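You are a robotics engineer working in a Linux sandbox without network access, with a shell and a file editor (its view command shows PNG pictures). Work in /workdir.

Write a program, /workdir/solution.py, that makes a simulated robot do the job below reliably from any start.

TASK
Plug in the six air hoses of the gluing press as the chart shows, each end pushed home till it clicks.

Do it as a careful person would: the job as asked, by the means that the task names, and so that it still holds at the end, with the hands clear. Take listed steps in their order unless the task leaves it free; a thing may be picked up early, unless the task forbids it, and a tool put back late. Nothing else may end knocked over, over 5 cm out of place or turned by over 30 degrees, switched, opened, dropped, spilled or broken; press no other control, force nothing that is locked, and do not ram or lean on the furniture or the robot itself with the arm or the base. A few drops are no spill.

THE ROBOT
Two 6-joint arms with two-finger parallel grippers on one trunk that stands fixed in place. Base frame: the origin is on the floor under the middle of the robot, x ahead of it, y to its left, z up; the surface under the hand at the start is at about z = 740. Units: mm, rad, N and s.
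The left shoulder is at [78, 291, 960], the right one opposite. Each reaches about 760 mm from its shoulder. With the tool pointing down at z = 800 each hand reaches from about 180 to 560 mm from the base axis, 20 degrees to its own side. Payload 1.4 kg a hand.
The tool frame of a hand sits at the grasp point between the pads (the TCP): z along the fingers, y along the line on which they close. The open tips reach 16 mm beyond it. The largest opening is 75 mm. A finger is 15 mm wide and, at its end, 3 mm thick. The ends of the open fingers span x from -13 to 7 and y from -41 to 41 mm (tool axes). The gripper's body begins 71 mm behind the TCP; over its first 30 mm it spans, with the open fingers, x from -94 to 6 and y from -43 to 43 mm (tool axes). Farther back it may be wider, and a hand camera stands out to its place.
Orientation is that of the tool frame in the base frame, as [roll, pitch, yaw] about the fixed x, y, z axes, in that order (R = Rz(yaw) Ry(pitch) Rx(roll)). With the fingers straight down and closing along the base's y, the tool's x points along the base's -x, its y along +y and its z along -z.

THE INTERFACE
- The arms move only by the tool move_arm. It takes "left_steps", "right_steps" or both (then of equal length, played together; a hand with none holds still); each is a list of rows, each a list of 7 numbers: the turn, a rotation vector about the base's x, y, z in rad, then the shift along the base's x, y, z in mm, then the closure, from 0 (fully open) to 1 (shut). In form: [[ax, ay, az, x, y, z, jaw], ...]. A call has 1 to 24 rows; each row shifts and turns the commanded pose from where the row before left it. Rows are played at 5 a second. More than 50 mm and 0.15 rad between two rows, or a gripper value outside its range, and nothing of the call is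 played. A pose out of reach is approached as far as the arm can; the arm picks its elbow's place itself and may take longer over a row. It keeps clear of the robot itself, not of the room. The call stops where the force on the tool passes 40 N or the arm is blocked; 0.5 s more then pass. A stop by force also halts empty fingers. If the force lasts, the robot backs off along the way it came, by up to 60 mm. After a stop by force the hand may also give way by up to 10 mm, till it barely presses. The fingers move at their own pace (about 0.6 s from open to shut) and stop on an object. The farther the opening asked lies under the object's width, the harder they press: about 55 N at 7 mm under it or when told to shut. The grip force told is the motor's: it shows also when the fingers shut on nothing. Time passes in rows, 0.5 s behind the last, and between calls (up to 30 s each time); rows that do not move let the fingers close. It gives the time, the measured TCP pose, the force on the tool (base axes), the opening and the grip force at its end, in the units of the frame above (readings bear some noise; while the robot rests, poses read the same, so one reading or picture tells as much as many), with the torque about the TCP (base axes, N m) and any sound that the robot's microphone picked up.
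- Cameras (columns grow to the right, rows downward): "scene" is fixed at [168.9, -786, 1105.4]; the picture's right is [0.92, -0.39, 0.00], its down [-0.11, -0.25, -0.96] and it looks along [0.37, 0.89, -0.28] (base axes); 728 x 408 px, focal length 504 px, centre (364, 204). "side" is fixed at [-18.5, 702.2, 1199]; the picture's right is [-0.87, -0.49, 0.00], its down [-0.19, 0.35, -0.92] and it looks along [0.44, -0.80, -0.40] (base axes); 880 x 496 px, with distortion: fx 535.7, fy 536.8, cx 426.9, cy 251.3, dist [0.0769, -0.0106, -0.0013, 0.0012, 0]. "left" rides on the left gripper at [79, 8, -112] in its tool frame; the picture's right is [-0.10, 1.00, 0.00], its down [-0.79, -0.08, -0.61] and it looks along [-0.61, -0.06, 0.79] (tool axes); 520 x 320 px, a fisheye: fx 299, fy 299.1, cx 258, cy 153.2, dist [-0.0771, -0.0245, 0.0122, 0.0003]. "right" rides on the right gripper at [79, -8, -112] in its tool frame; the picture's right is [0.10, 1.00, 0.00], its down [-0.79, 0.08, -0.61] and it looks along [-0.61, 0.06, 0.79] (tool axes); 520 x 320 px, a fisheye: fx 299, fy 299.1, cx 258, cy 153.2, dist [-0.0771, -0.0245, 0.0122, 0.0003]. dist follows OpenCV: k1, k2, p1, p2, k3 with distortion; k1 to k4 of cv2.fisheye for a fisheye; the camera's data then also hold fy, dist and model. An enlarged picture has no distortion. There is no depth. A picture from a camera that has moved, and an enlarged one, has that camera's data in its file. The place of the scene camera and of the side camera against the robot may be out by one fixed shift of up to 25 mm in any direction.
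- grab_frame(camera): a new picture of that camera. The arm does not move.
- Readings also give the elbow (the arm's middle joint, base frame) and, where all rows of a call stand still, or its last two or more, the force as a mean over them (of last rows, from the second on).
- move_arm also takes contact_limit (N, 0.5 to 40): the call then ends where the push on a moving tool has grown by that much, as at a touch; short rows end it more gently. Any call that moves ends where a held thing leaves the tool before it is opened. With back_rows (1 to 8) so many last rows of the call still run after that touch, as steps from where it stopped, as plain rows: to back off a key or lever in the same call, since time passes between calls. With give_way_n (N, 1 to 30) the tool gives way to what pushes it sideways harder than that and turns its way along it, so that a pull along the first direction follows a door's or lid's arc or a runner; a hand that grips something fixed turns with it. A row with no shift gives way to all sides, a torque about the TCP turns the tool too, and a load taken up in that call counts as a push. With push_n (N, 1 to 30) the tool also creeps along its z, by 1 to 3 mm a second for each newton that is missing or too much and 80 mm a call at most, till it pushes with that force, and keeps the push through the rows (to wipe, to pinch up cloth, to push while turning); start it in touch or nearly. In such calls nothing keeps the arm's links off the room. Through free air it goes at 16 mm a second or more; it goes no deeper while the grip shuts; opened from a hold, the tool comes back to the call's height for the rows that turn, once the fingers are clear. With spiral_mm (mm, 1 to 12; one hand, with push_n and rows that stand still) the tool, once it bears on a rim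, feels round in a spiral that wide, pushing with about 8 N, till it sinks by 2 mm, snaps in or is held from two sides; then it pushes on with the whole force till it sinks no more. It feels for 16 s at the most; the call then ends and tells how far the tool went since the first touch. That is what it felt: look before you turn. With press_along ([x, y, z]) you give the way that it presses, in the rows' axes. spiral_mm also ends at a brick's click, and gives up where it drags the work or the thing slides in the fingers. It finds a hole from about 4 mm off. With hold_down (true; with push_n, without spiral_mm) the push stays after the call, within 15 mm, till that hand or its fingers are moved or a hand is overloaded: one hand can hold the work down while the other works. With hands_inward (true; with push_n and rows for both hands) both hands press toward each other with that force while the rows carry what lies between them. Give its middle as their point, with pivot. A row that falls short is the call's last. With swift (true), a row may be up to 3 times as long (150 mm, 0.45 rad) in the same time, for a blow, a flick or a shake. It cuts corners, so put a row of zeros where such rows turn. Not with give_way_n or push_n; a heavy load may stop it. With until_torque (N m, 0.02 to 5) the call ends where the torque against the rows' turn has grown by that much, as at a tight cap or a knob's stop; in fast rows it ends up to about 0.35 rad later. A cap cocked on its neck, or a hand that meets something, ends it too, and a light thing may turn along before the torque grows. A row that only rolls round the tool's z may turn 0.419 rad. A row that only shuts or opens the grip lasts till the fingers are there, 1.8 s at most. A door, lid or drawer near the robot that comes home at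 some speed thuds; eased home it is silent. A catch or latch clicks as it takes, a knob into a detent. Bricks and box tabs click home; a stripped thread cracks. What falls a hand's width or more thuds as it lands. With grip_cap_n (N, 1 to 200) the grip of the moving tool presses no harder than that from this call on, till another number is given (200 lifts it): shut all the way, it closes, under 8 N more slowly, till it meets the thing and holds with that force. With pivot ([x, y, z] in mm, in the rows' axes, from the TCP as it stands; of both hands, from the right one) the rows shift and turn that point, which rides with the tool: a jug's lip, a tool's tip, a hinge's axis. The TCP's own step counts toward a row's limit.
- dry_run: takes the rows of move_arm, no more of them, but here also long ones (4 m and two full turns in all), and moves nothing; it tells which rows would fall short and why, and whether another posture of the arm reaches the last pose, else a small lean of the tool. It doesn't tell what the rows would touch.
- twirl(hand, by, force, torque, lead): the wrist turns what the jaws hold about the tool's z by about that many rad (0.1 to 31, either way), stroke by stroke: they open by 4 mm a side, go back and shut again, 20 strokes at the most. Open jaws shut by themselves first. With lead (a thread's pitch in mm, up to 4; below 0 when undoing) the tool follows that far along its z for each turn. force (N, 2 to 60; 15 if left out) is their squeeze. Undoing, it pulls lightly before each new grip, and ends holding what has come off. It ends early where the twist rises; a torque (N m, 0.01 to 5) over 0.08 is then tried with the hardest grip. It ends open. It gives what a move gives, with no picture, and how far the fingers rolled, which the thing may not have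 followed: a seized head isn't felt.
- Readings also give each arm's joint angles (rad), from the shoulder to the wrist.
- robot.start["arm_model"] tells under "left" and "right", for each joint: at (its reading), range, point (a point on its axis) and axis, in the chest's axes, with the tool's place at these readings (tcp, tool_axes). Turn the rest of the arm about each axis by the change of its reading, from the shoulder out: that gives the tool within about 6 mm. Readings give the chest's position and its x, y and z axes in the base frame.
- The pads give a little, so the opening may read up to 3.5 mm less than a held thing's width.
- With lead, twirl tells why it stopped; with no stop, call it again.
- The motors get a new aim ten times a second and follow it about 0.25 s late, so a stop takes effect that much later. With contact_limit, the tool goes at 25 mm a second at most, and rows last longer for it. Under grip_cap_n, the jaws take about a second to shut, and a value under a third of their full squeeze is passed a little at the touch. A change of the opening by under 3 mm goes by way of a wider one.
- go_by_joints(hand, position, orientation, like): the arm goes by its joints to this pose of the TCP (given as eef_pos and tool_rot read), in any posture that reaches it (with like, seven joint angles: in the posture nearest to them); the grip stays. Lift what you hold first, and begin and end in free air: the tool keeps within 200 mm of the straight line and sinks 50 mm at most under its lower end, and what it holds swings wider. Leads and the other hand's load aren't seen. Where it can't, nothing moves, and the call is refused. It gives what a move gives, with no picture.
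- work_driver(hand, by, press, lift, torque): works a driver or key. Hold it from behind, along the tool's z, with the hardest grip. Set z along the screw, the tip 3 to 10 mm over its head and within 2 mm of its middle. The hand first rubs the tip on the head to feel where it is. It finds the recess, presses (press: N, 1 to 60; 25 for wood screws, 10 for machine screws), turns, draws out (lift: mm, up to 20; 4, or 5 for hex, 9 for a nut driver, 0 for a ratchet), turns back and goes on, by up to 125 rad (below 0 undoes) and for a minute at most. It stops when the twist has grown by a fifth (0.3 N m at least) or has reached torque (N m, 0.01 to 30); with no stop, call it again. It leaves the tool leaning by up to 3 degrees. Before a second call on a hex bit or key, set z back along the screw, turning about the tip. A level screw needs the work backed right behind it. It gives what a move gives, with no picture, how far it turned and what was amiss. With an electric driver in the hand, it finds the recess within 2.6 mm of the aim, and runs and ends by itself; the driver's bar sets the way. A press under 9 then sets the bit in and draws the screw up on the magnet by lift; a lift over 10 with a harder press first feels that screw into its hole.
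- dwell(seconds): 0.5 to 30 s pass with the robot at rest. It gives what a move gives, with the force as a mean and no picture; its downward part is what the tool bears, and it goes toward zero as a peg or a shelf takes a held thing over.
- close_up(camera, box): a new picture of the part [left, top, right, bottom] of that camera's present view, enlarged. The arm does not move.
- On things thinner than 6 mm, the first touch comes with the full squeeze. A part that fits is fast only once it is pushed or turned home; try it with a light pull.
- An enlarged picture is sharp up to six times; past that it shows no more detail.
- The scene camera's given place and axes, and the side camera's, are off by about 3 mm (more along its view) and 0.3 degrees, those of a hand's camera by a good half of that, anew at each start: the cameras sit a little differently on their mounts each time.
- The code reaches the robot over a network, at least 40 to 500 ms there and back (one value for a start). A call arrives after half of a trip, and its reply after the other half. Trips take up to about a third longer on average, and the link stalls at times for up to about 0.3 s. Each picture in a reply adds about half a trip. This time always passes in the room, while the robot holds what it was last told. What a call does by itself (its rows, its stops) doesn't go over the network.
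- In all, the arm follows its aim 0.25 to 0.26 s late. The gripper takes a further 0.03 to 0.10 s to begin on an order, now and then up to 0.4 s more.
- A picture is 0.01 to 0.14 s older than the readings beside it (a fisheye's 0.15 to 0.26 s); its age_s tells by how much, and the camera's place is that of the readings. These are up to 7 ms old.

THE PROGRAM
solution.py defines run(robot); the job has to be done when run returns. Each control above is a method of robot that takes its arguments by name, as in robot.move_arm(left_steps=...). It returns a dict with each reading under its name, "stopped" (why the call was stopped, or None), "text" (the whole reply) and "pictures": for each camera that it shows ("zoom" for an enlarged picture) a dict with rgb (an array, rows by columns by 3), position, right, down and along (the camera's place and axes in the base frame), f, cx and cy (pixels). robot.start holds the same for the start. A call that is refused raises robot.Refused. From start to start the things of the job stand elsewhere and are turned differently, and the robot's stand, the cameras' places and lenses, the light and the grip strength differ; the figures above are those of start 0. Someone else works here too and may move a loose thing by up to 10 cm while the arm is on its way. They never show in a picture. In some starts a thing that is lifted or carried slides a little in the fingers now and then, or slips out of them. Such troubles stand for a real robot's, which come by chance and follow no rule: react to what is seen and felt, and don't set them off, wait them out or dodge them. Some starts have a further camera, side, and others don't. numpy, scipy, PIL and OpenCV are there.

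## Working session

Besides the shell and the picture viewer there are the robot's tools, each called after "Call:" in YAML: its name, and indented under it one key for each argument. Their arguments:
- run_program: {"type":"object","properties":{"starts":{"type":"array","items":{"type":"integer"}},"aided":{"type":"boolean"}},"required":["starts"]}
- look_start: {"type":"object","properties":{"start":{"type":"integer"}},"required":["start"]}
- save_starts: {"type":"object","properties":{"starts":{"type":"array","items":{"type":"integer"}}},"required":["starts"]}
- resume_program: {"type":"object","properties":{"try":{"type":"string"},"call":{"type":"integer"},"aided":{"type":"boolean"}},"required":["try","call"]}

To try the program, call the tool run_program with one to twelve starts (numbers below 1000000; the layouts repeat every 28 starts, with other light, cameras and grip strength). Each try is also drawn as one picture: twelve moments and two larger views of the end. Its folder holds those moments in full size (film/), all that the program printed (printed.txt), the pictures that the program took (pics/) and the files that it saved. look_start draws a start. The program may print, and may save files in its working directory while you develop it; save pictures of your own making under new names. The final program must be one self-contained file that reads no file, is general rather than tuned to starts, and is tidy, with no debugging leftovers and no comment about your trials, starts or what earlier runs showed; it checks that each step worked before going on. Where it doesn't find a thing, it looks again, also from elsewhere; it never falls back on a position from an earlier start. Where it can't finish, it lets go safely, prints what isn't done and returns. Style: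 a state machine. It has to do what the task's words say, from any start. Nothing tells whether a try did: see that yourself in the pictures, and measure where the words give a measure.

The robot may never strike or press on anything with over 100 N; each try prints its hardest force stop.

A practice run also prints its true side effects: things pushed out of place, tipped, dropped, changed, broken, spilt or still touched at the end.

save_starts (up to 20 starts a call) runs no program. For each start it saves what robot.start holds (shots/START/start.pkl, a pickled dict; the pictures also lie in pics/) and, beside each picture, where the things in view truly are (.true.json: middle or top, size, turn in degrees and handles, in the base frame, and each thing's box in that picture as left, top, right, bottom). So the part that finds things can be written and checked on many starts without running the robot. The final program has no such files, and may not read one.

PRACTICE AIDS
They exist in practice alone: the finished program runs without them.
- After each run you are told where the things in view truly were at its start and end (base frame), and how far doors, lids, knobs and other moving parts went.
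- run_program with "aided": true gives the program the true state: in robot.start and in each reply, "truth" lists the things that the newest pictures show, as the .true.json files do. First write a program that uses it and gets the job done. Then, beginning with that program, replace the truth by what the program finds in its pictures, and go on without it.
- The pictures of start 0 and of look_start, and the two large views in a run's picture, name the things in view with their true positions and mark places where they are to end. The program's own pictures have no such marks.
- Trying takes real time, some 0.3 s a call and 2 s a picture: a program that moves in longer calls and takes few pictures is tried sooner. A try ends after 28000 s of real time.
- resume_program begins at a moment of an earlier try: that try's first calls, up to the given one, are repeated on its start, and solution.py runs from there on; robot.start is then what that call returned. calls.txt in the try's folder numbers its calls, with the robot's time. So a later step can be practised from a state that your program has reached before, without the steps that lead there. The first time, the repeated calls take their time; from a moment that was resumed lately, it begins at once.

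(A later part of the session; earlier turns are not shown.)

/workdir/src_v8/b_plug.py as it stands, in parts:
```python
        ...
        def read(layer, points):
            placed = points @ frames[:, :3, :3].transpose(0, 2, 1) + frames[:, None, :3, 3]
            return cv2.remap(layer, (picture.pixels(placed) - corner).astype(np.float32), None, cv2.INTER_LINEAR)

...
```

```bash
cd /workdir && ls runs/029_start244 runs/026_start244 && ls runs/029_start244/pics | head -50 && cat runs/029_start244/log.txt | cut -c1-220 && cat src/b_plug.py | sed -n 1,200p
```

```text
runs/026_start244:
calls.txt
film
film.png
pics
printed.txt
solution.py

runs/029_start244:
calls.txt
film
film.png
log.txt
pics
printed.txt
rec.pkl
solution.py
713_left.json
713_left.png
714_right.json
714_right.png
717_left.json
717_left.png
720_left.json
720_left.png
724_right.json
724_right.png
727_right.json
727_right.png
730_right.json
730_right.png
731_zoom.json
731_zoom.png
735_left.json
735_left.png
736_zoom.json
736_zoom.png
740_left.json
740_left.png
741_zoom.json
741_zoom.png
744_left.json
744_left.png
745_zoom.json
745_zoom.png
748_left.json
748_left.png
766_left.json
766_left.png
767_zoom.json
767_zoom.png
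770_left.json
770_left.png
771_zoom.json
771_zoom.png
774_left.json
774_left.png
775_zoom.json
775_zoom.png
778_left.json
778_left.png
779_zoom.json
779_zoom.png
782_left.json
782_left.png
783_zoom.json
783_zoom.png
GET_BEARINGS None None try 0 t=0 n=0 
   1 1058s l 7 [  -0.8    4.7    0.4   32.8 -167.2  -34.8] at [-224.7  231.3  184.6] F [-2.   0.8 -0.8] gap 75.0   
  look 3 left sighted True offset [-0.  -0.1 -0.  -0.2  0.  -0.2]
  found 3 yellow (-193.4 -166.6 7.0 h-125 p0) 
   4 1067s l 7 [   0.4    1.5   -0.2   -3.2 -150.9   -1.9] at [-216.5   87.7  185.8] F [-1.8  1.6 -0.3] gap 75.0   
  look 6 left sighted True offset [ 0.  -0.1 -0.1 -0.1  0.  -0.2]
  found 6 black (-187.7 -159.0 7.0 h-31 p0) (-101.4 -107.4 7.0 h4 p0) 
  found 6 yellow (-178.6 -151.9 7.0 h30 p0) (-104.3 -109.1 7.0 h-132 p0) (-64.4 -87.8 7.0 h42 p0) (-147.6 -136.1 7.0 h-135 p0) 
   7 1076s l 12 [  0.6  -6.1   0.1 -29.7 315.4  34.1] at [-249.   400.4  219.1] F [ 0.6  0.5 -0.1] gap 75.0   
   8 1080s r 12 [  0.    8.2   5.7  36.5 317.7 -34.6] at [-220.3  -87.   186.5] F [-1.7 -1.1 -0.7] gap 75.1   
  look 10 right sighted True offset [ 0.  -0.1 -0.   0.3 -0.1  0.2]
  found 10 black (-4.3 -309.0 7.0 h-64 p0) 
  found 10 yellow (-105.1 -94.1 7.0 h-129 p0) (-94.9 -85.9 7.0 h28 p0) (-186.8 -154.1 7.0 h66 p0) 
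   11 1088s r 6 [   1.7   -0.    -5.7   -5.9 -139.6   -0.7] at [-221.8 -233.2  184.1] F [1.  0.9 0.6] gap 75.1   
  look 13 right sighted True offset [-0.   0.  -0.   0.   0.1  0. ]
  found 13 white (-95.4 -78.4 7.0 h-107 p0) 
  found 13 yellow (-116.2 -95.7 7.0 h-137 p0) (-185.9 -152.7 7.0 h71 p0) (-68.3 -283.1 7.0 h-24 p0) 
READ_CHART None None try 0 t=1089 n=13 
   14 1098s r 11 [  0.3 -45.9  -0.6 -18.3 234.7 186.3] at [-234.2    2.7  369.7] F [-0.2 -1.9 -1.8] gap 75.1   
  look 16 right sighted False offset [-0.   0.  -0.   0.   0.1  0. ]
  chart 16 [240.6  69.3 268.7]
  chart 17 [237.6  68.9 269.6]
  rows 17 {0: ('blue', 'regulator out'), 1: ('red', 'left clamp shut'), 2: ('green', 'left clamp open'), 3: ('white', 'right clamp open'), 4: ('yellow', 'right clamp shut'), 5: ('black', 'vacuum in')}
CHOOSE_HOSE None None try 0 t=1099 n=17 
   18 1103s r 15 [  -2.3   38.6    0.1  -12.3 -410.7 -150. ] at [-249.  -401.6  220. ] F [-1.3 -0.5 -1.4] gap 75.1   
   19 1106s l 14 [  -0.8    6.5   -0.4   93.7 -385.7  -34.8] at [-151.1   18.1  183.7] F [-3.   2.5 -1.3] gap 75.0   
  look 21 left sighted True offset [-0.   0.1  0.1  0.5 -0.5  0.3]
  fit 22 green (-2.0 19.0 32.0 h-0 p0) -> (-3.7 19.4 32.2 h-1 p1) [168  72  88  46   3] 
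  fit 22 green (-8.0 19.0 32.0 h-0 p0) -> (-3.9 19.4 32.4 h-1 p1) [167  71  88  46   2] 
   23 1110s l 3 [ -0.2   0.2   0.3   3.7 -24.6   2.3] at [-149.4  -10.9  187.1] F [-1.2  2.4 -1.7] gap 75.0   
  look 25 left sighted True offset [-0.   0.   0.   0.1  0.1  0. ]
  fit 26 green (-2.0 19.0 32.0 h-0 p0) -> (-3.4 19.4 32.1 h-1 p1) [168  73  84  47   2] 
  fit 26 green (-8.0 19.0 32.0 h-0 p0) -> (-3.8 19.3 32.4 h-1 p1) [166  72  84  47   2] 
   27 1113s l 4 [-0.1 -0.2 -0.2 -0.5 59.3 -2.3] at [-153.2   50.8  182.9] F [ 3.1 -2.3  0.1] gap 75.0   
  look 29 left sighted True offset [-0.1  0.1 -0.1 -0.1  0.5  0.6]
  fit 30 green (-2.0 19.0 32.0 h-0 p0) -> (-3.5 19.5 32.1 h-1 p1) [170  77  82  47   2] 
  fit 30 green (-8.0 19.0 32.0 h-0 p0) -> (-3.9 19.5 32.4 h-1 p1) [169  76  82  47   2] 
HOVER valve 3 green try 0 t=1114 n=30 sleeve -18 lean 40 flip 0 left (-3.5 19.0 32.0 h-0 p0) tug
   31 1117s l 7 [ -0.1 -34.6  -0.9 113.6 -32.4 -89. ] at [-37.9  16.4  94.6] F [ 0.4 -0.3  0.6] gap 35.9   
  look 33 left sighted True offset [-0.   0.2 -0.1  1.   0.3  0.5]
PICK_UP valve 3 green try 0 t=1118 n=33 
   34 1119s l 3 [  0.2  -0.4   0.5  10.7   2.5 -36.1] at [-27.9  19.7  59. ] F [ 0.1 -0.3  1. ] gap 24.1   
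   35 1122s l 9 [  0.   0.   0.   0.   0. -18.] at [-28.9  19.8  38.2] F [-1.1  1.1  0.6] gap 24.1   
   36 1123s l 1 [0. 0. 0. 0. 0. 0.] at [-29.3  20.8  38.4] F [-3.6  1.7  0.6] gap 14.6   
TUG valve 3 green try 0 t=1123 n=36 
   37 1124s l 2 [0.  0.  0.  2.5 0.  0. ] at [-28.6  21.6  38.4] F [-3.6  1.6  2. ] gap 14.6   
   38 1125s l 2 [0.  0.  0.  2.5 0.  0. ] at [-28.2  22.1  38.3] F [-7.4  2.1  3.4] gap 14.6   
   39 1126s l 2 [0.  0.  0.  2.5 0.  0. ] at [-28.1  22.5  38.7] F [-7.2  2.8  4. ] gap 14.6   
   40 1127s l 2 [0.  0.  0.  2.5 0.  0. ] at [-27.7  23.   38.7] F [-10.3   1.6   6.9] gap 14.6   
   41 1128s l 2 [0.  0.  0.  2.5 0.  0. ] at [-25.9  23.2  38.1] F [-11.2   2.1   8. ] gap 14.6   
   42 1129s l 2 [0.  0.  0.  2.5 0.  0. ] at [-24.9  23.4  38.2] F [-12.    2.3  10.5] gap 14.6   
   43 1130s l 2 [0.  0.  0.  2.5 0.  0. ] at [-24.6  23.6  38.2] F [-13.7   3.6  11.8] gap 14.6   
   44 1131s l 2 [0.  0.  0.  2.5 0.  0. ] at [-24.4  24.   38.1] F [-14.9   3.7  12.1] gap 14.6   
   45 1132s l 2 [0.  0.  0.  2.5 0.  0. ] at [-24.2  24.2  38. ] F [-17.1   2.8  14.4] gap 14.6   
   46 1133s l 4 [  1.9   3.1  -0.5 -17.3   3.4  -0.5] at [-25.7  22.6  39.9] F [-2.2 -1.4  3.9] gap 14.6   
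   47 1135s l 1 [0. 0. 0. 0. 0. 0.] at [-26.2  21.8  40.1] F [-0.3  0.9 -0.1] gap 23.6   
   48 1136s l 3 [ -0.    0.    0.  -12.1  -0.4  66. ] at [-35.4  22.9 100.8] F [-0.3 -0.6 -1.6] gap 23.6   
CHOOSE_HOSE valve 3 green try 0 t=1136 n=48 
   49 1138s l 7 [  -1.7   31.6    1.2 -114.7   -3.6   83.6] at [-149.3   19.   190.3] F [-2.2  3.1 -1.6] gap 74.4   
  look 51 left sighted True offset [-0.1 -0.1  0.  -0.4  0.3 -0.2]
  fit 52 green (-2.0 19.0 32.0 h-0 p0) -> (-1.0 19.1 32.1 h-0 p1) [175  72  81  50   1] 
  fit 52 green (-8.0 19.0 32.0 h-0 p0) -> (-1.2 19.1 32.3 h-0 p1) [170  71  81  50   2] 
   53 1142s l 3 [ -0.1   0.7  -0.   -2.5 -30.   -6.1] at [-150.8   -9.3  181.2] F [ 3.4 -3.5  1.3] gap 74.4   
  look 55 left sighted True offset [-0.1  0.1  0.1  0.2 -0.1  0.2]
  fit 56 green (-2.0 19.0 32.0 h-0 p0) -> (-0.8 19.1 32.0 h-0 p1) [173  70  78  50   3] 
  fit 56 green (-8.0 19.0 32.0 h-0 p0) -> (-1.2 19.1 32.3 h-0 p1) [169  70  78  51   2] 
   57 1145s l 4 [-0.5 -0.5  0.4  1.9 58.6  4.3] at [-149.2   47.9  185.3] F [ 1.7 -2.4 -0.3] gap 74.4   
  look 59 left sighted True offset [-0.1 -0.  -0.1 -0.3  0.6  0.1]
  fit 60 green (-2.0 19.0 32.0 h-0 p0) -> (-0.9 19.2 32.0 h-0 p1) [175  77  75  50   1] 
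  fit 60 green (-8.0 19.0 32.0 h-0 p0) -> (-1.1 19.2 32.3 h-0 p1) [171  76  84  49   1] 
   61 1148s l 4 [-0.3 -0.2 -1.  -1.  46.3 -0.4] at [-150.6   95.3  185.1] F [ 2.9 -1.5  1.3] gap 74.4   
  look 63 left sighted True offset [-0.1 -0.1 -0.2 -0.2  0.8 -0.3]
  fit 64 blue (-2.0 95.0 32.0 h-0 p0) -> (-1.4 95.1 32.2 h-0 p1) [176  75  73  54  10] 
  fit 64 blue (-8.0 95.0 32.0 h-0 p0) -> (-1.8 95.1 32.6 h-0 p1) [167  74  73  54  19] 
   65 1151s l 3 [  0.1   0.2  -0.2   0.9 -30.6  -0.6] at [-149.    64.6  185.5] F [-3.   2.  -1.6] gap 74.4   
  look 67 left sighted True offset [ 0.  -0.   0.1  0.1 -0.5 -0.5]
  fit 68 blue (-2.0 95.0 32.0 h-0 p0) -> (-1.3 95.0 32.2 h-0 p1) [174  75  74  53  10] 
  fit 68 blue (-8.0 95.0 32.0 h-0 p0) -> (-1.7 94.9 32.5 h-0 p1) [166  74  73  54  19] 
   69 1154s l 4 [ 0.7  0.2  0.8 -0.1 61.8 -1. ] at [-150.8  125.7  185.1] F [ 1.8 -1.9  0.4] gap 74.4   
  look 71 left sighted True offset [-0.  -0.  -0.1 -0.1  0.5 -0.1]
  fit 72 blue (-2.0 95.0 32.0 h-0 p0) -> (-1.4 95.3 32.1 h0 p1) [177  79  73  54  14] 
  fit 72 blue (-8.0 95.0 32.0 h-0 p0) -> (-1.6 95.3 32.4 h0 p1) [170  79  73  55  20] 
HOVER valve 1 blue try 0 t=1156 n=72 sleeve -18 lean 40 flip 0 left (-1.4 95.0 32.0 h-0 p0) tug
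   73 1159s l 7 [ -0.3 -34.8  -0.5 114.  -31.9 -91.4] at [-36.9  92.7  93.6] F [ 0.3 -0.9  0.2] gap 36.3   
  look 75 left sighted True offset [ 0.1  0.1 -0.1  0.7 -0.1 -0.1]
PICK_UP valve 1 blue try 0 t=1160 n=75 
   76 1161s l 3 [  0.4  -0.2   0.1  11.    2.9 -35.6] at [-28.1  96.5  57.9] F [-0.7  0.9  1.3] gap 24.3   
   77 1163s l 8 [  0.   0.   0.   0.   0. -16.] at [-27.6  95.6  42.2] F [-0.3 -0.5  1.2] gap 24.3   
   78 1164s l 1 [0. 0. 0. 0. 0. 0.] at [-27.6  96.6  41.4] F [-2.4  1.4  2. ] gap 14.4   
TUG valve 1 blue try 0 t=1164 n=78 
   79 1165s l 2 [0.  0.  0.  2.5 0.  0. ] at [-27.2  97.4  41.5] F [-5.6  1.3  3. ] gap 14.4   
   80 1166s l 2 [0.  0.  0.  2.5 0.  0. ] at [-26.9  97.7  41.4] F [-6.6  2.   5. ] gap 14.4   
   81 1167s l 2 [0.  0.  0.  2.5 0.  0. ] at [-26.6  98.2  41.2] F [-9.8  1.1  6.7] gap 14.4   
   82 1168s l 2 [0.  0.  0.  2.5 0.  0. ] at [-26.3  98.4  41.1] F [-11.    1.    9.2] gap 14.4   
   83 1169s l 2 [0.  0.  0.  2.5 0.  0. ] at [-26.   98.7  40.8] F [-12.2   1.6  10.9] gap 14.4   
   84 1170s l 2 [0.  0.  0.  2.5 0.  0. ] at [-25.8  98.9  40.4] F [-15.1   2.1  12.8] gap 14.4   
   85 1171s l 2 [0.  0.  0.  2.5 0.  0. ] at [-25.3  99.3  40.1] F [-16.    2.2  14.6] gap 14.4   
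   86 1172s l 2 [0.  0.  0.  2.5 0.  0. ] at [-25.1  99.6  39.6] F [-17.    0.8  17.2] gap 14.4   
   87 1173s l 2 [0.  0.  0.  2.5 0.  0. ] at [-24.9 100.1  38.4] F [-18.8   1.5  19.2] gap 14.4   
   88 1174s l 4 [  1.7   4.2  -0.6 -19.7   3.5  -3.1] at [-26.4  98.8  39.7] F [-2.  -0.7  7.3] gap 14.4   
   89 1176s l 1 [0. 0. 0. 0. 0. 0.] at [-26.7  97.9  40.7] F [ 0.  -0.3  0.4] gap 23.5   
   90 1177s l 3 [ -0.    0.    0.  -11.9  -0.2  66.2] at [-36.1 101.7 103.7] F [ 3.  -1.6 -1.4] gap 23.5   
CHOOSE_HOSE valve 1 blue try 0 t=1177 n=90 
   91 1180s l 7 [  -1.4   30.2    1.7 -114.4   -6.6   80.6] at [-148.7   94.3  185.2] F [ 0.5 -0.2 -0.7] gap 75.1   
  look 93 left sighted True offset [ 0.  -0.1 -0.2 -0.4  0.4 -0.4]
  fit 94 blue (-2.0 95.0 32.0 h-0 p0) -> (-2.3 95.2 31.9 h-0 p1) [170  74  78  52  17] 
  fit 94 blue (-8.0 95.0 32.0 h-0 p0) -> (-2.6 95.2 32.2 h-0 p1) [167  72  78  52  16] 
   95 1183s l 3 [ -0.4   1.   -0.1  -2.6 -29.8  -0.5] at [-151.5   64.1  186.4] F [-2.6  1.4 -0.5] gap 75.1   
  look 97 left sighted True offset [ 0.  -0.1  0.1 -0.2 -0.5 -0.3]
  fit 98 blue (-2.0 95.0 32.0 h-0 p0) -> (-2.3 95.1 31.9 h-1 p1) [167  74  74  51  17] 
  fit 98 blue (-8.0 95.0 32.0 h-0 p0) -> (-2.6 95.1 32.2 h-0 p1) [165  73  74  52  16] 
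   99 1186s l 4 [-0.1 -0.1  0.4  2.2 61.9 -1.5] at [-152.1  125.2  184.3] F [ 2.7 -0.5  1.2] gap 75.1   
  look 101 left sighted True offset [-0.1 -0.1 -0.1 -0.5  0.4 -0.1]
  fit 102 blue (-2.0 95.0 32.0 h-0 p0) -> (-2.2 95.4 31.9 h-0 p1) [173  78  76  53  17] 
  fit 102 blue (-8.0 95.0 32.0 h-0 p0) -> (-2.6 95.5 32.2 h-0 p1) [170  77  76  53  17] 
FINISH valve 1 blue try 0 t=1187 n=102 
   103 1191s l 11 [  0.3  -7.6  -0.8 -95.3 276.   35.8] at [-249.5  401.1  222.1] F [-0.2  0.6 -0.8] gap 75.1   
END open [] {}


# ---------------------------------------------------------------- finding plugs and hoses

# A plug in its own frame: x along it, 0 at the nut's front. Sections from the hose to the stem's tip.
STEM, NUT, SLEEVE, CONE = 12.0, -8.0, -25.0, -29.0
RADIUS, STEM_RADIUS, NECK_RADIUS, HOSE_RADIUS = 7.0, 3.0, 3.3, 2.3
MIDDLE = -14 * X
# The fingers can take a plug by its sleeve, its nut or its hose: where, how wide they open, and the gap they shut to.
Hold = namedtuple("Hold", "part along opening thinnest thickest")
SLEEVE_HOLD, NUT_HOLD = Hold("sleeve", -18.0, 24.0, 10.5, 17.0), Hold("nut", -2.0, 26.0, 11.0, 18.0)
HOSE_HOLD = Hold("hose", 0.0, 16.0, 0.8, 4.8)
TIP_TO_TIP = 525.0
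MAP_STEP = 1.5
MAP_X, MAP_Y = np.arange(-340.0, 1, MAP_STEP), np.arange(-500.0, 501, MAP_STEP)
Fit = namedtuple("Fit", "frame score sleeve brass outline beside")


def ramp(value, low, high):
    return np.clip((value - low) / (high - low), 0, 1)


def bench_colour(picture):
    """The bench's colour in a picture: the white balance and the exposure."""
    grid = np.stack(np.broadcast_arrays(np.arange(-300.0, -15, 6), np.arange(-450.0, 451, 6)[:, None], 0.0), -1)
    seen = picture.sample(picture.rgb, grid)[picture.inside(picture.pixels(grid), 6)]
    if len(seen) < 50:
        seen = picture.rgb.reshape(-1, 3)
    return np.median(seen[seen.mean(1) >= 0.7 * np.percentile(seen.mean(1), 75)], axis=0) + 0.1


def colour_layers(rgb, bench):
    """For each hose colour and for brass, how well each pixel fits it (0 to 1)."""
    red, green, blue = np.moveaxis(np.log(rgb / bench + 0.08), -1, 0)
    low, high = np.minimum(np.minimum(red, green), blue), np.maximum(np.maximum(red, green), blue)
    grey = ramp(high - low, 0.45, 0.25)
    warm, reddish = green - blue, red - green
    golden = ramp(np.minimum(warm, 1.6 * warm - reddish), 0.15, 0.5) * ramp(reddish, -0.15, 0.0)
    layers = {"blue": ramp(np.minimum(blue - red - 0.2, 2 * (blue - green)), 0.15, 0.55),
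              "red": ramp(reddish - 1.2 * np.abs(warm), 0.15, 0.5),
              "green": ramp(np.minimum(-reddish, 1.5 * warm), 0.15, 0.5),
              "yellow": golden, "brass": golden,
              "white": ramp(low, 0.17, 0.42) * grey,
              "black": ramp(high, -0.3, -0.65) * grey}
    return {name: layer.astype(np.float32) for name, layer in layers.items()}


def in_plug(points):
    """Whether points of the plug's frame lie inside it or the start of its hose."""
    x, y, z = np.moveaxis(points, -1, 0)
    round_part = np.interp(x, [CONE - 8, CONE - .01, CONE, SLEEVE, 0, .01, STEM],
                           [HOSE_RADIUS, HOSE_RADIUS, NECK_RADIUS, RADIUS, RADIUS, STEM_RADIUS, STEM_RADIUS], 0, 0)
    flats = np.maximum(np.abs(z), 0.5 * np.abs(z) + 0.866 * np.abs(y))
    return np.where((x > NUT) & (x < 0), flats < RADIUS - 0.1, np.hypot(y, z) < round_part - 0.1)


def ring(x, radius, angles):
    return np.stack(np.broadcast_arrays(x, radius * np.cos(angles), radius * np.sin(angles)), -1).reshape(-1, 3)


def plug_outline(frame, camera):
    """What shows of a plug to a camera: edge points, their directions, and points on its sleeve, its brass and
    round it, all in the plug's frame."""
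    eye = apply(inv(frame), camera)

    def shows(points, start=0.25):
        steps = np.arange(start, 45, 0.5)[:, None, None]
        return ~in_plug(points + steps * unit(eye - points)).any(0) & (apply(frame, points)[:, 0] < HOME_X + 1)

    edges, ways = [], []
    around = np.linspace(0, 2 * np.pi, 36, endpoint=False)
    for x, radius, angles in ((SLEEVE, RADIUS, around), (NUT, RADIUS, around), (STEM, STEM_RADIUS, around[::3])):
        edges.append(ring(x, radius, angles))
        ways.append(ring(0, 1, angles + np.pi / 2))
    facing = np.arctan2(eye[2], eye[1])
    for radius, xs in ((RADIUS, np.arange(SLEEVE + 1, NUT, 1.5)), (STEM_RADIUS, np.arange(1, STEM, 1.5))):
        limb = np.arccos(min(radius / np.hypot(eye[1], eye[2]), 1))
        edges.append(ring(xs[:, None], radius, facing + np.array([limb, -limb])))
        ways.append(np.tile(X, (len(edges[-1]), 1)))
    corners = ring(0, RADIUS / 0.866, np.arange(7) * np.pi / 3)
    for a, b in zip(corners[:-1], corners[1:]):
        edges.append(a + np.linspace(0.1, 0.9, 6)[:, None] * (b - a))
        ways.append(np.tile(unit(b - a), (6, 1)))
        edges.append(a + np.linspace(NUT + 1, -1, 3)[:, None] * X)
        ways.append(np.tile(X, (3, 1)))
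    edges, ways = np.concatenate(edges), np.concatenate(ways)
    sleeve = np.r_[ring(np.arange(SLEEVE + 1, NUT, 2.0)[:, None], RADIUS, around[::2]),
                   ring(CONE + 1.5, 4.8, around[::2]), ring(CONE + 3, 6.2, around[::2])]
    flats = np.concatenate([corners[:-1] + t * np.diff(corners, axis=0) for t in (0.25, 0.5, 0.75)])
    brass = np.r_[(flats + np.arange(NUT + 1, 0, 1.5)[:, None, None] * X).reshape(-1, 3),
                  ring(np.arange(2, STEM, 2.0)[:, None], STEM_RADIUS, around[::4])]
    halo = np.r_[ring(np.arange(SLEEVE - 1, 2, 3.0)[:, None], RADIUS + 2.5, around[::2]),
                 ring(np.arange(4, STEM + 3, 2.0)[:, None], STEM_RADIUS + 2.5, around[::3]),
                 ring(np.arange(STEM + 3, STEM + 9, 1.5)[:, None], 0.5, around[::9]), ring(CONE - 3, 6.0, around[::2])]
    visible = shows(edges)
    return (edges[visible], ways[visible], sleeve[shows(sleeve)], brass[shows(brass)], halo[shows(halo, -45)])


def fit_plug(picture, colour, frame, spread, rounds=(1.2, 0.8, 0.8, 0.5, 0.5, 0.35, 0.35)):
    """Fits the plug's model to a picture, near `frame`. `spread` is the expected error of turn and shift
    in the plug's axes. Each round draws poses, scores them, and narrows the search to the best."""
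    random = np.random.default_rng(0)
    centre = picture.pixels(frame[:3, 3])
    scale = picture.scale_at(frame[:3, 3])
    corner = np.maximum(centre - 55 * scale, 0).astype(int)
    window = np.s_[corner[1]:int(centre[1] + 55 * scale), corner[0]:int(centre[0] + 55 * scale)]
    nothing = Fit(frame, 0, 0, 0, 0, 0)
    if not picture.inside(centre, -10 * scale):
        return nothing
    shade = np.log(picture.rgb[window] + 20)
    paint = np.dstack([picture.layers[colour][window], picture.layers["brass"][window]])
    spread = np.asarray(spread, float)
    mean, root = np.zeros(6), np.eye(6)
    middle = pose(position=MIDDLE)

    def frames_of(draws):
        steps = draws * spread
        frames = np.tile(np.eye(4), (len(steps), 1, 1))
        frames[:, :3, :3], frames[:, :3, 3] = turn(steps[:, :3]), steps[:, 3:]
        return frame @ middle @ frames @ inv(middle)

    for blur in rounds:
        best = frames_of(mean[None])[0]
        parts = edges, ways, sleeve, brass, halo = plug_outline(best, picture.frame[:3, 3])
        if not all(map(len, parts)):
            return nothing
        sigma = max(blur * scale, 0.6)
        soft, soft_paint = cv2.GaussianBlur(shade, None, sigma), cv2.GaussianBlur(paint, None, sigma)
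        dx, dy = (cv2.Sobel(soft, -1, *order, scale=sigma / 8) for order in ((1, 0), (0, 1)))
        tensor = np.dstack([(dx * dx).sum(2), (dx * dy).sum(2), (dy * dy).sum(2)])
        way = picture.pixels(apply(best, edges + ways)) - picture.pixels(apply(best, edges))
        length = np.linalg.norm(way, axis=1)
        a, b = unit(way).T
        draws = mean + np.r_[np.zeros((1, 6)), random.standard_normal((300, 6))] @ root.T
        frames = frames_of(draws)

        def read(layer, points):
            placed = points @ frames[:, :3, :3].transpose(0, 2, 1) + frames[:, None, :3, 3]
            return cv2.remap(layer, (picture.pixels(placed) - corner).astype(np.float32), None, cv2.INTER_LINEAR)

        across = np.sqrt(np.maximum((read(tensor, edges) * np.c_[b * b, -2 * a * b, a * a]).sum(2), 0))
        outline = (across / (across + 0.15)) @ length / length.sum()
        on_sleeve, on_brass = read(soft_paint, sleeve)[..., 0].mean(1), read(soft_paint, brass)[..., 1].mean(1)
        beside = read(soft_paint, halo).max(2).mean(1)
        score = 2 * outline + 0.5 * (on_sleeve + on_brass - beside) - 0.004 * (draws ** 2).sum(1)
        elite = draws[np.argsort(-score)[:24]]
        mean, root = elite[:12].mean(0), np.linalg.cholesky(1.5 * np.cov(elite.T) + 1e-4 * np.eye(6))
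    top = score.argmax()
    return Fit(frames_of(mean[None])[0], score[top], on_sleeve[top], on_brass[top], outline[top], beside[top])


def best_fit(picture, colour, frames, spread):
    return max((fit_plug(picture, colour, frame, spread) for frame in frames), key=lambda fit: fit.score)


def fit_either_way(picture, colour, frame, spread):
    """A yellow sleeve looks like brass, so such a plug is tried end for end too."""
    turned = [frame @ pose(turn(np.pi * Z), -27 * X)] if colour == "yellow" else []
    return best_fit(picture, colour, [frame] + turned, spread)


def convincing(fit, least=1.05):
    """Whether a fit has found a plug."""
    return fit.outline > 0.33 and fit.sleeve > 0.15 and fit.brass > 0.2 and fit.score > least


def discoloured(picture, colour, plug):
    """Whether a plug's sleeve shows more of another plain colour than of the one expected."""
    points = apply(plug, plug_outline(plug, picture.frame[:3, 3])[2])[None]
    own, *others = (picture.sample(picture.layers[name], points).mean() for name in (colour, "blue", "green", "red"))
    return max(others) > own


def at_port(port, x, aside=0.0, rise=0.0):
    """A plug on a port's axis, with its nut's front at `x`."""
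    return pose(position=[x, PORTS[port] + aside, PORT_Z + rise])


def lying(x, y, heading, pitch=0.0):
    """A plug on the bench; a bent hose may tip it on its nose, and another hose may prop its nose up."""
    return pose(turn(heading * Z) @ turn(-pitch * Y), [x, y, RADIUS - SLEEVE * np.sin(max(pitch, 0))])


def fit_lying(picture, colour, plug):
    """Fits a plug that lies on the bench, level or not."""
    level, *pitched = (lying(*plug[:2, 3], heading_of(plug), pitch) for pitch in (0, -0.33, -0.17, 0.17))
    flat = fit_plug(picture, colour, level, [0, 0, .05, 2.5, 2.5, 0])
    tipped = best_fit(picture, colour, pitched, [.25, .04, .08, 4, 3, 1])
    if tipped.score < flat.score + 0.12:
        return flat
    axis = tipped.frame[:3, 0]
    unrolled = lying(0, 0, np.arctan2(axis[1], axis[0]), np.arcsin(axis[2]))
    return tipped._replace(frame=pose(unrolled[:3, :3], tipped.frame[:3, 3]))


def fit_plugged(picture, colour, port):
    """Fits a plug that sits in a port; the labels in the picture tell how far the port's face is."""
    sighting = sight_press(picture, 9 * WOBBLE)
    if sighting:
        picture.frame = nudge(picture.frame, sighting[0])
```

```bash
cd /workdir && cat > t_dh.py <<'EOF'
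import glob,re,collections,numpy as np
D=[]
for f in sorted(glob.glob('runs/0[12]*_*/log.txt')):
    t=open(f).read()
    if 'INSPECT' not in t: continue
    last=t[t.rindex('INSPECT'):]
    by={}
    for m in re.finditer(r'fit (\d+) (\w+) \((\S+) (\S+) 32.0 .*?-> \((\S+) (\S+) (\S+) .*?\[\s*(-?\d+)',last):
        k=(m[4]); v=(int(m[1]),int(m[8]),float(m[5]),m[2])
        if k not in by or v[:2]>by[k][:2]: by[k]=v
    D+=[(v[2],v[3],f,k) for k,v in by.items()]
d=np.array([x[0] for x in D]); print(len(d))
h,e=np.histogram(d,np.arange(-4.6,0.6,0.2))
for a,b in zip(e,h): print('%.1f'%a,b)
for c in set(x[1] for x in D): 
    v=[x[0] for x in D if x[1]==c]; print(c,np.round(np.percentile(v,[2,10,50,90]),1))
print([x for x in D if x[0]<-2.55])
EOF
python3 t_dh.py; sed -n 200,215p src/b_plug.py; grep -n HOME_X src/*.py | grep -v x_
```

```text
768
-4.6 0
-4.4 1
-4.2 0
-4.0 0
-3.8 0
-3.6 0
-3.4 3
-3.2 2
-3.0 6
-2.8 18
-2.6 22
-2.4 41
-2.2 41
-2.0 42
-1.8 40
-1.6 58
-1.4 140
-1.2 167
-1.0 99
-0.8 55
-0.6 25
-0.4 3
-0.2 1
0.0 1
0.2 0
black [-2.6 -2.2 -1.2 -0.8]
white [-2.9 -2.2 -1.2 -0.7]
yellow [-2.5 -2.1 -1.2 -0.7]
red [-2.5 -2.1 -1.2 -0.8]
green [-2.8 -2.1 -1.1 -0.6]
blue [-2.8 -2.5 -1.3 -0.8]
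[(-3.3, 'black', 'runs/014_start68/log.txt', '-172.0'), (-4.2, 'yellow', 'runs/014_start76/log.txt', '-295.0'), (-4.8, 'green', 'runs/014_start76/log.txt', '19.0'), (-5.9, 'green', 'runs/014_start76/log.txt', '295.0'), (-2.6, 'yellow', 'runs/016_start106/log.txt', '-295.0'), (-2.6, 'blue', 'runs/016_start86/log.txt', '95.0'), (-2.7, 'black', 'runs/017_start116/log.txt', '-172.0'), (-2.7, 'green', 'runs/017_start122/log.txt', '295.0'), (-3.0, 'blue', 'runs/018_start127/log.txt', '95.0'), (-2.9, 'white', 'runs/018_start128/log.txt', '-255.0'), (-2.8, 'blue', 'runs/018_start131/log.txt', '95.0'), (-2.6, 'blue', 'runs/018_start133/log.txt', '172.0'), (-2.9, 'white', 'runs/018_start133/log.txt', '-255.0'), (-2.6, 'white', 'runs/018_start136/log.txt', '-255.0'), (-2.9, 'blue', 'runs/018_start139/log.txt', '95.0'), (-2.9, 'white', 'runs/018_start139/log.txt', '-255.0'), (-2.7, 'blue', 'runs/018_start143/log.txt', '172.0'), (-3.3, 'white', 'runs/018_start147/log.txt', '-255.0'), (-3.2, 'blue', 'runs/018_start149/log.txt', '95.0'), (-2.6, 'black', 'runs/019_start142/log.txt', '-172.0'), (-2.6, 'blue', 'runs/019_start144/log.txt', '172.0'), (-2.6, 'white', 'runs/019_start144/log.txt', '-255.0'), (-2.7, 'white', 'runs/019_start146/log.txt', '-255.0'), (-2.8, 'blue', 'runs/019_start152/log.txt', '172.0'), (-2.6, 'blue', 'runs/019_start158/log.txt', '172.0'), (-2.7, 'red', 'runs/019_start158/log.txt', '255.0'), (-4.8, 'white', 'runs/019_start163/log.txt', '-19.0'), (-2.6, 'red', 'runs/022_start171/log.txt', '255.0'), (-3.0, 'green', 'runs/022_start173/log.txt', '295.0'), (-2.6, 'white', 'runs/022_start181/log.txt', '-255.0'), (-2.7, 'yellow', 'runs/022_start186/log.txt', '-295.0'), (-2.6, 'black', 'runs/022_start186/log.txt', '-172.0'), (-2.6, 'blue', 'runs/022_start190/log.txt', '95.0')]
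        picture.frame = nudge(picture.frame, sighting[0])
    return best_fit(picture, colour, [at_port(port, x) for x in (-2, -8)], [.25, .01, .01, 2, .7, .5])


def heading_of(frame):
    """Which way a plug or a tool faces, seen from above."""
    return np.arctan2(-frame[0, 1], frame[1, 1])


def top_view(picture, layer, height):
    """A layer of a picture as a map of the bench; what the fingers hide counts as empty."""
    return picture.sample(layer * picture.free, np.stack(np.broadcast_arrays(MAP_X, MAP_Y[:, None], height), -1))


def map_axes(heading):
    """For the cells round the middle of a small map, how far they lie along a heading and beside it."""
src/a_core.py:19:PORT_Z, HOME_X = 32.0, -1.5
src/b_plug.py:68:        return ~in_plug(points + steps * unit(eye - points)).any(0) & (apply(frame, points)[:, 0] < HOME_X + 1)
src/d_job.py:227:        return fit_plugged(self.hand.zoom(apply(at_port(port, HOME_X - 1), MIDDLE), 32), self.colour_at[port], port)
src/d_job.py:612:        home = {port for port, depth in depths.items() if depth > HOME_X - 2.7}
```

```bash
cd /workdir && cat >> t_dh.py <<'EOF'
print()
for k in sorted(set(x[3] for x in D),key=float):
    v=[x[0] for x in D if x[3]==k]; print(k,len(v),np.round(np.percentile(v,[2,10,25,50,75,90]),1))
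print()
for f in sorted(set(x[2] for x in D))[-24:]:
    print(f[5:18],' '.join('%5.1f'%x[0] for x in sorted((x for x in D if x[2]==f),key=lambda x:float(x[3]))))
EOF
python3 t_dh.py | tail -38; sed -n 1,40p src/a_core.py
```

```text
-295.0 64 [-2.7 -2.3 -2.  -1.2 -1.  -0.6]
-255.0 64 [-2.9 -2.6 -2.  -1.5 -1.1 -0.8]
-172.0 64 [-2.7 -2.4 -1.6 -1.3 -1.1 -0.9]
-95.0 64 [-2.2 -1.9 -1.6 -1.1 -0.9 -0.7]
-57.0 64 [-2.2 -1.7 -1.4 -1.2 -0.9 -0.7]
-19.0 64 [-2.2 -1.7 -1.2 -1.1 -0.9 -0.6]
19.0 64 [-2.5 -2.1 -1.3 -1.  -0.8 -0.6]
57.0 64 [-2.2 -1.6 -1.3 -1.  -0.9 -0.8]
95.0 64 [-3.  -2.5 -2.  -1.3 -1.1 -0.8]
172.0 64 [-2.7 -2.4 -2.  -1.4 -1.1 -0.8]
255.0 64 [-2.6 -2.2 -1.9 -1.2 -1.1 -0.8]
295.0 64 [-2.9 -2.1 -1.5 -1.1 -1.  -0.6]

019_start141/  -1.2  -1.3  -1.4  -1.1  -1.2  -1.2  -0.9  -1.0  -1.1  -1.1  -0.9  -2.0
019_start142/  -1.2  -1.9  -2.6  -1.0  -1.3  -1.2  -1.0  -1.6  -1.2  -1.8  -1.2  -1.3
019_start144/  -1.8  -2.6  -1.3  -0.8  -1.3  -2.2  -1.1  -1.1  -2.4  -2.6  -1.1  -1.2
019_start146/  -2.3  -2.7  -1.6  -1.5  -2.2  -1.7  -1.0  -1.1  -1.1  -2.2  -2.1  -1.0
019_start148/  -1.1  -1.3  -1.1  -1.2  -1.4  -0.9  -0.7  -1.0  -2.0  -2.5  -1.2  -1.1
019_start152/  -1.2  -1.9  -1.4  -0.9  -1.8  -1.1  -1.1  -2.2  -1.3  -2.8  -1.6  -1.9
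019_start153/  -1.2  -1.4  -1.2  -1.3  -1.2  -1.2  -0.7  -1.1  -1.3  -1.3  -1.2  -1.4
019_start158/  -2.3  -1.2  -1.2  -0.7  -2.3  -1.8  -2.2  -1.1  -1.1  -2.6  -2.7  -1.4
019_start160/  -1.0  -1.2  -1.3  -1.3  -0.9  -2.1  -0.9  -1.0  -1.5  -2.3  -2.0  -0.9
019_start162/  -1.2  -1.5  -1.3  -1.3  -1.1  -1.1  -1.1  -1.3  -1.2  -1.4  -1.2  -1.1
019_start163/  -1.8  -1.1  -1.3  -1.6  -1.2  -4.8  -1.2  -1.4  -0.9  -2.2  -2.2  -1.0
021_start163/  -1.8  -1.2  -1.3  -1.6  -1.7  -0.9  -1.2  -1.6  -0.8  -2.2  -2.2  -0.8
022_start170/  -2.1  -1.7  -1.3  -1.1  -1.1  -1.1  -2.3  -1.8  -1.7  -1.2  -1.1  -2.0
022_start171/  -2.1  -2.2  -1.1  -1.0  -2.1  -1.2  -0.9  -1.1  -1.6  -1.9  -2.6  -2.4
022_start173/  -2.3  -1.2  -1.2  -1.0  -0.7  -1.0  -1.2  -0.8  -2.4  -1.5  -1.2  -3.0
022_start175/  -1.0  -1.5  -1.1  -1.0  -1.8  -1.1  -1.0  -1.0  -1.1  -1.2  -1.3  -1.1
022_start177/  -1.2  -1.5  -1.5  -1.7  -1.2  -1.2  -1.6  -1.0  -1.7  -1.2  -1.5  -2.0
022_start180/  -2.1  -2.0  -2.3  -1.8  -1.0  -1.0  -0.9  -1.3  -2.5  -1.6  -1.1  -1.9
022_start181/  -1.1  -2.6  -1.9  -1.1  -1.7  -1.2  -0.6  -0.8  -1.2  -1.5  -1.9  -1.2
022_start186/  -2.7  -1.0  -2.6  -1.1  -1.2  -2.2  -1.0  -1.0  -1.1  -1.1  -1.2  -1.0
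022_start188/  -2.0  -1.9  -1.1  -2.2  -1.1  -1.0  -0.9  -0.9  -1.3  -1.1  -2.1  -1.0
022_start190/  -2.5  -2.5  -1.1  -1.1  -1.4  -1.1  -1.4  -1.0  -2.6  -1.1  -1.2  -0.9
022_start191/  -1.7  -1.5  -1.6  -2.2  -1.0  -1.0  -2.5  -1.5  -1.8  -1.3  -1.9  -1.2
022_start219/  -0.8  -2.1  -1.8  -1.3  -1.1  -1.0  -1.2  -0.8  -1.3  -1.2  -1.2  -1.0
"""Plugs the six air hoses into the gluing press.

The hand cameras find their own pose from the labels on the press, read the chart, and find the plugs by fitting a
model to enlarged pictures. A state machine (`Job`) takes one hose end after the other: it frees the hose or the plug if
need be, grips the sleeve, measures how the plug sits in the fingers, and steers it into its port till the click is
heard. At the end every port is inspected, and what is amiss is done again. Lengths are in mm, angles in rad, forces
in N.
"""
from collections import Counter, namedtuple
from itertools import islice, product

import cv2
import numpy as np
from scipy.optimize import least_squares
from scipy.spatial.transform import Rotation

# The press in its own frame: x = 0 on the port face, y to the left, z = 0 on the bench.
BENCH_Z = 740.0
PORT_Z, HOME_X = 32.0, -1.5
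PORTS = {"left clamp open": 295.0, "left clamp shut": 255.0, "regulator out": 172.0,
         "valve 1": 95.0, "valve 2": 57.0, "valve 3": 19.0,
         "valve 4": -19.0, "valve 5": -57.0, "valve 6": -95.0,
         "vacuum in": -172.0, "right clamp open": -255.0, "right clamp shut": -295.0}
PORT_Y = np.array(list(PORTS.values()))
# The labels above the ports: y, z, half width, half height.
LABELS = ([(y, 50.0, 15.1, 5.6) for y in PORT_Y]
          + [(y, 67.0, half, 6.1) for y, half in ((275, 42.1), (172, 28.1), (0, 114.1), (-172, 28.1), (-275, 42.1))])
# How far a hand camera's turn and place stray from one pose to the next, as a covariance.
WOBBLE = np.diag([.005, .007, .005, 1.2, 1.2, 1.2]) ** 2


# ---------------------------------------------------------------- geometry, cameras and joints

X, Y, Z = np.eye(3)
inv = np.linalg.inv


def turn(vector):
    return Rotation.from_rotvec(vector).as_matrix()
```

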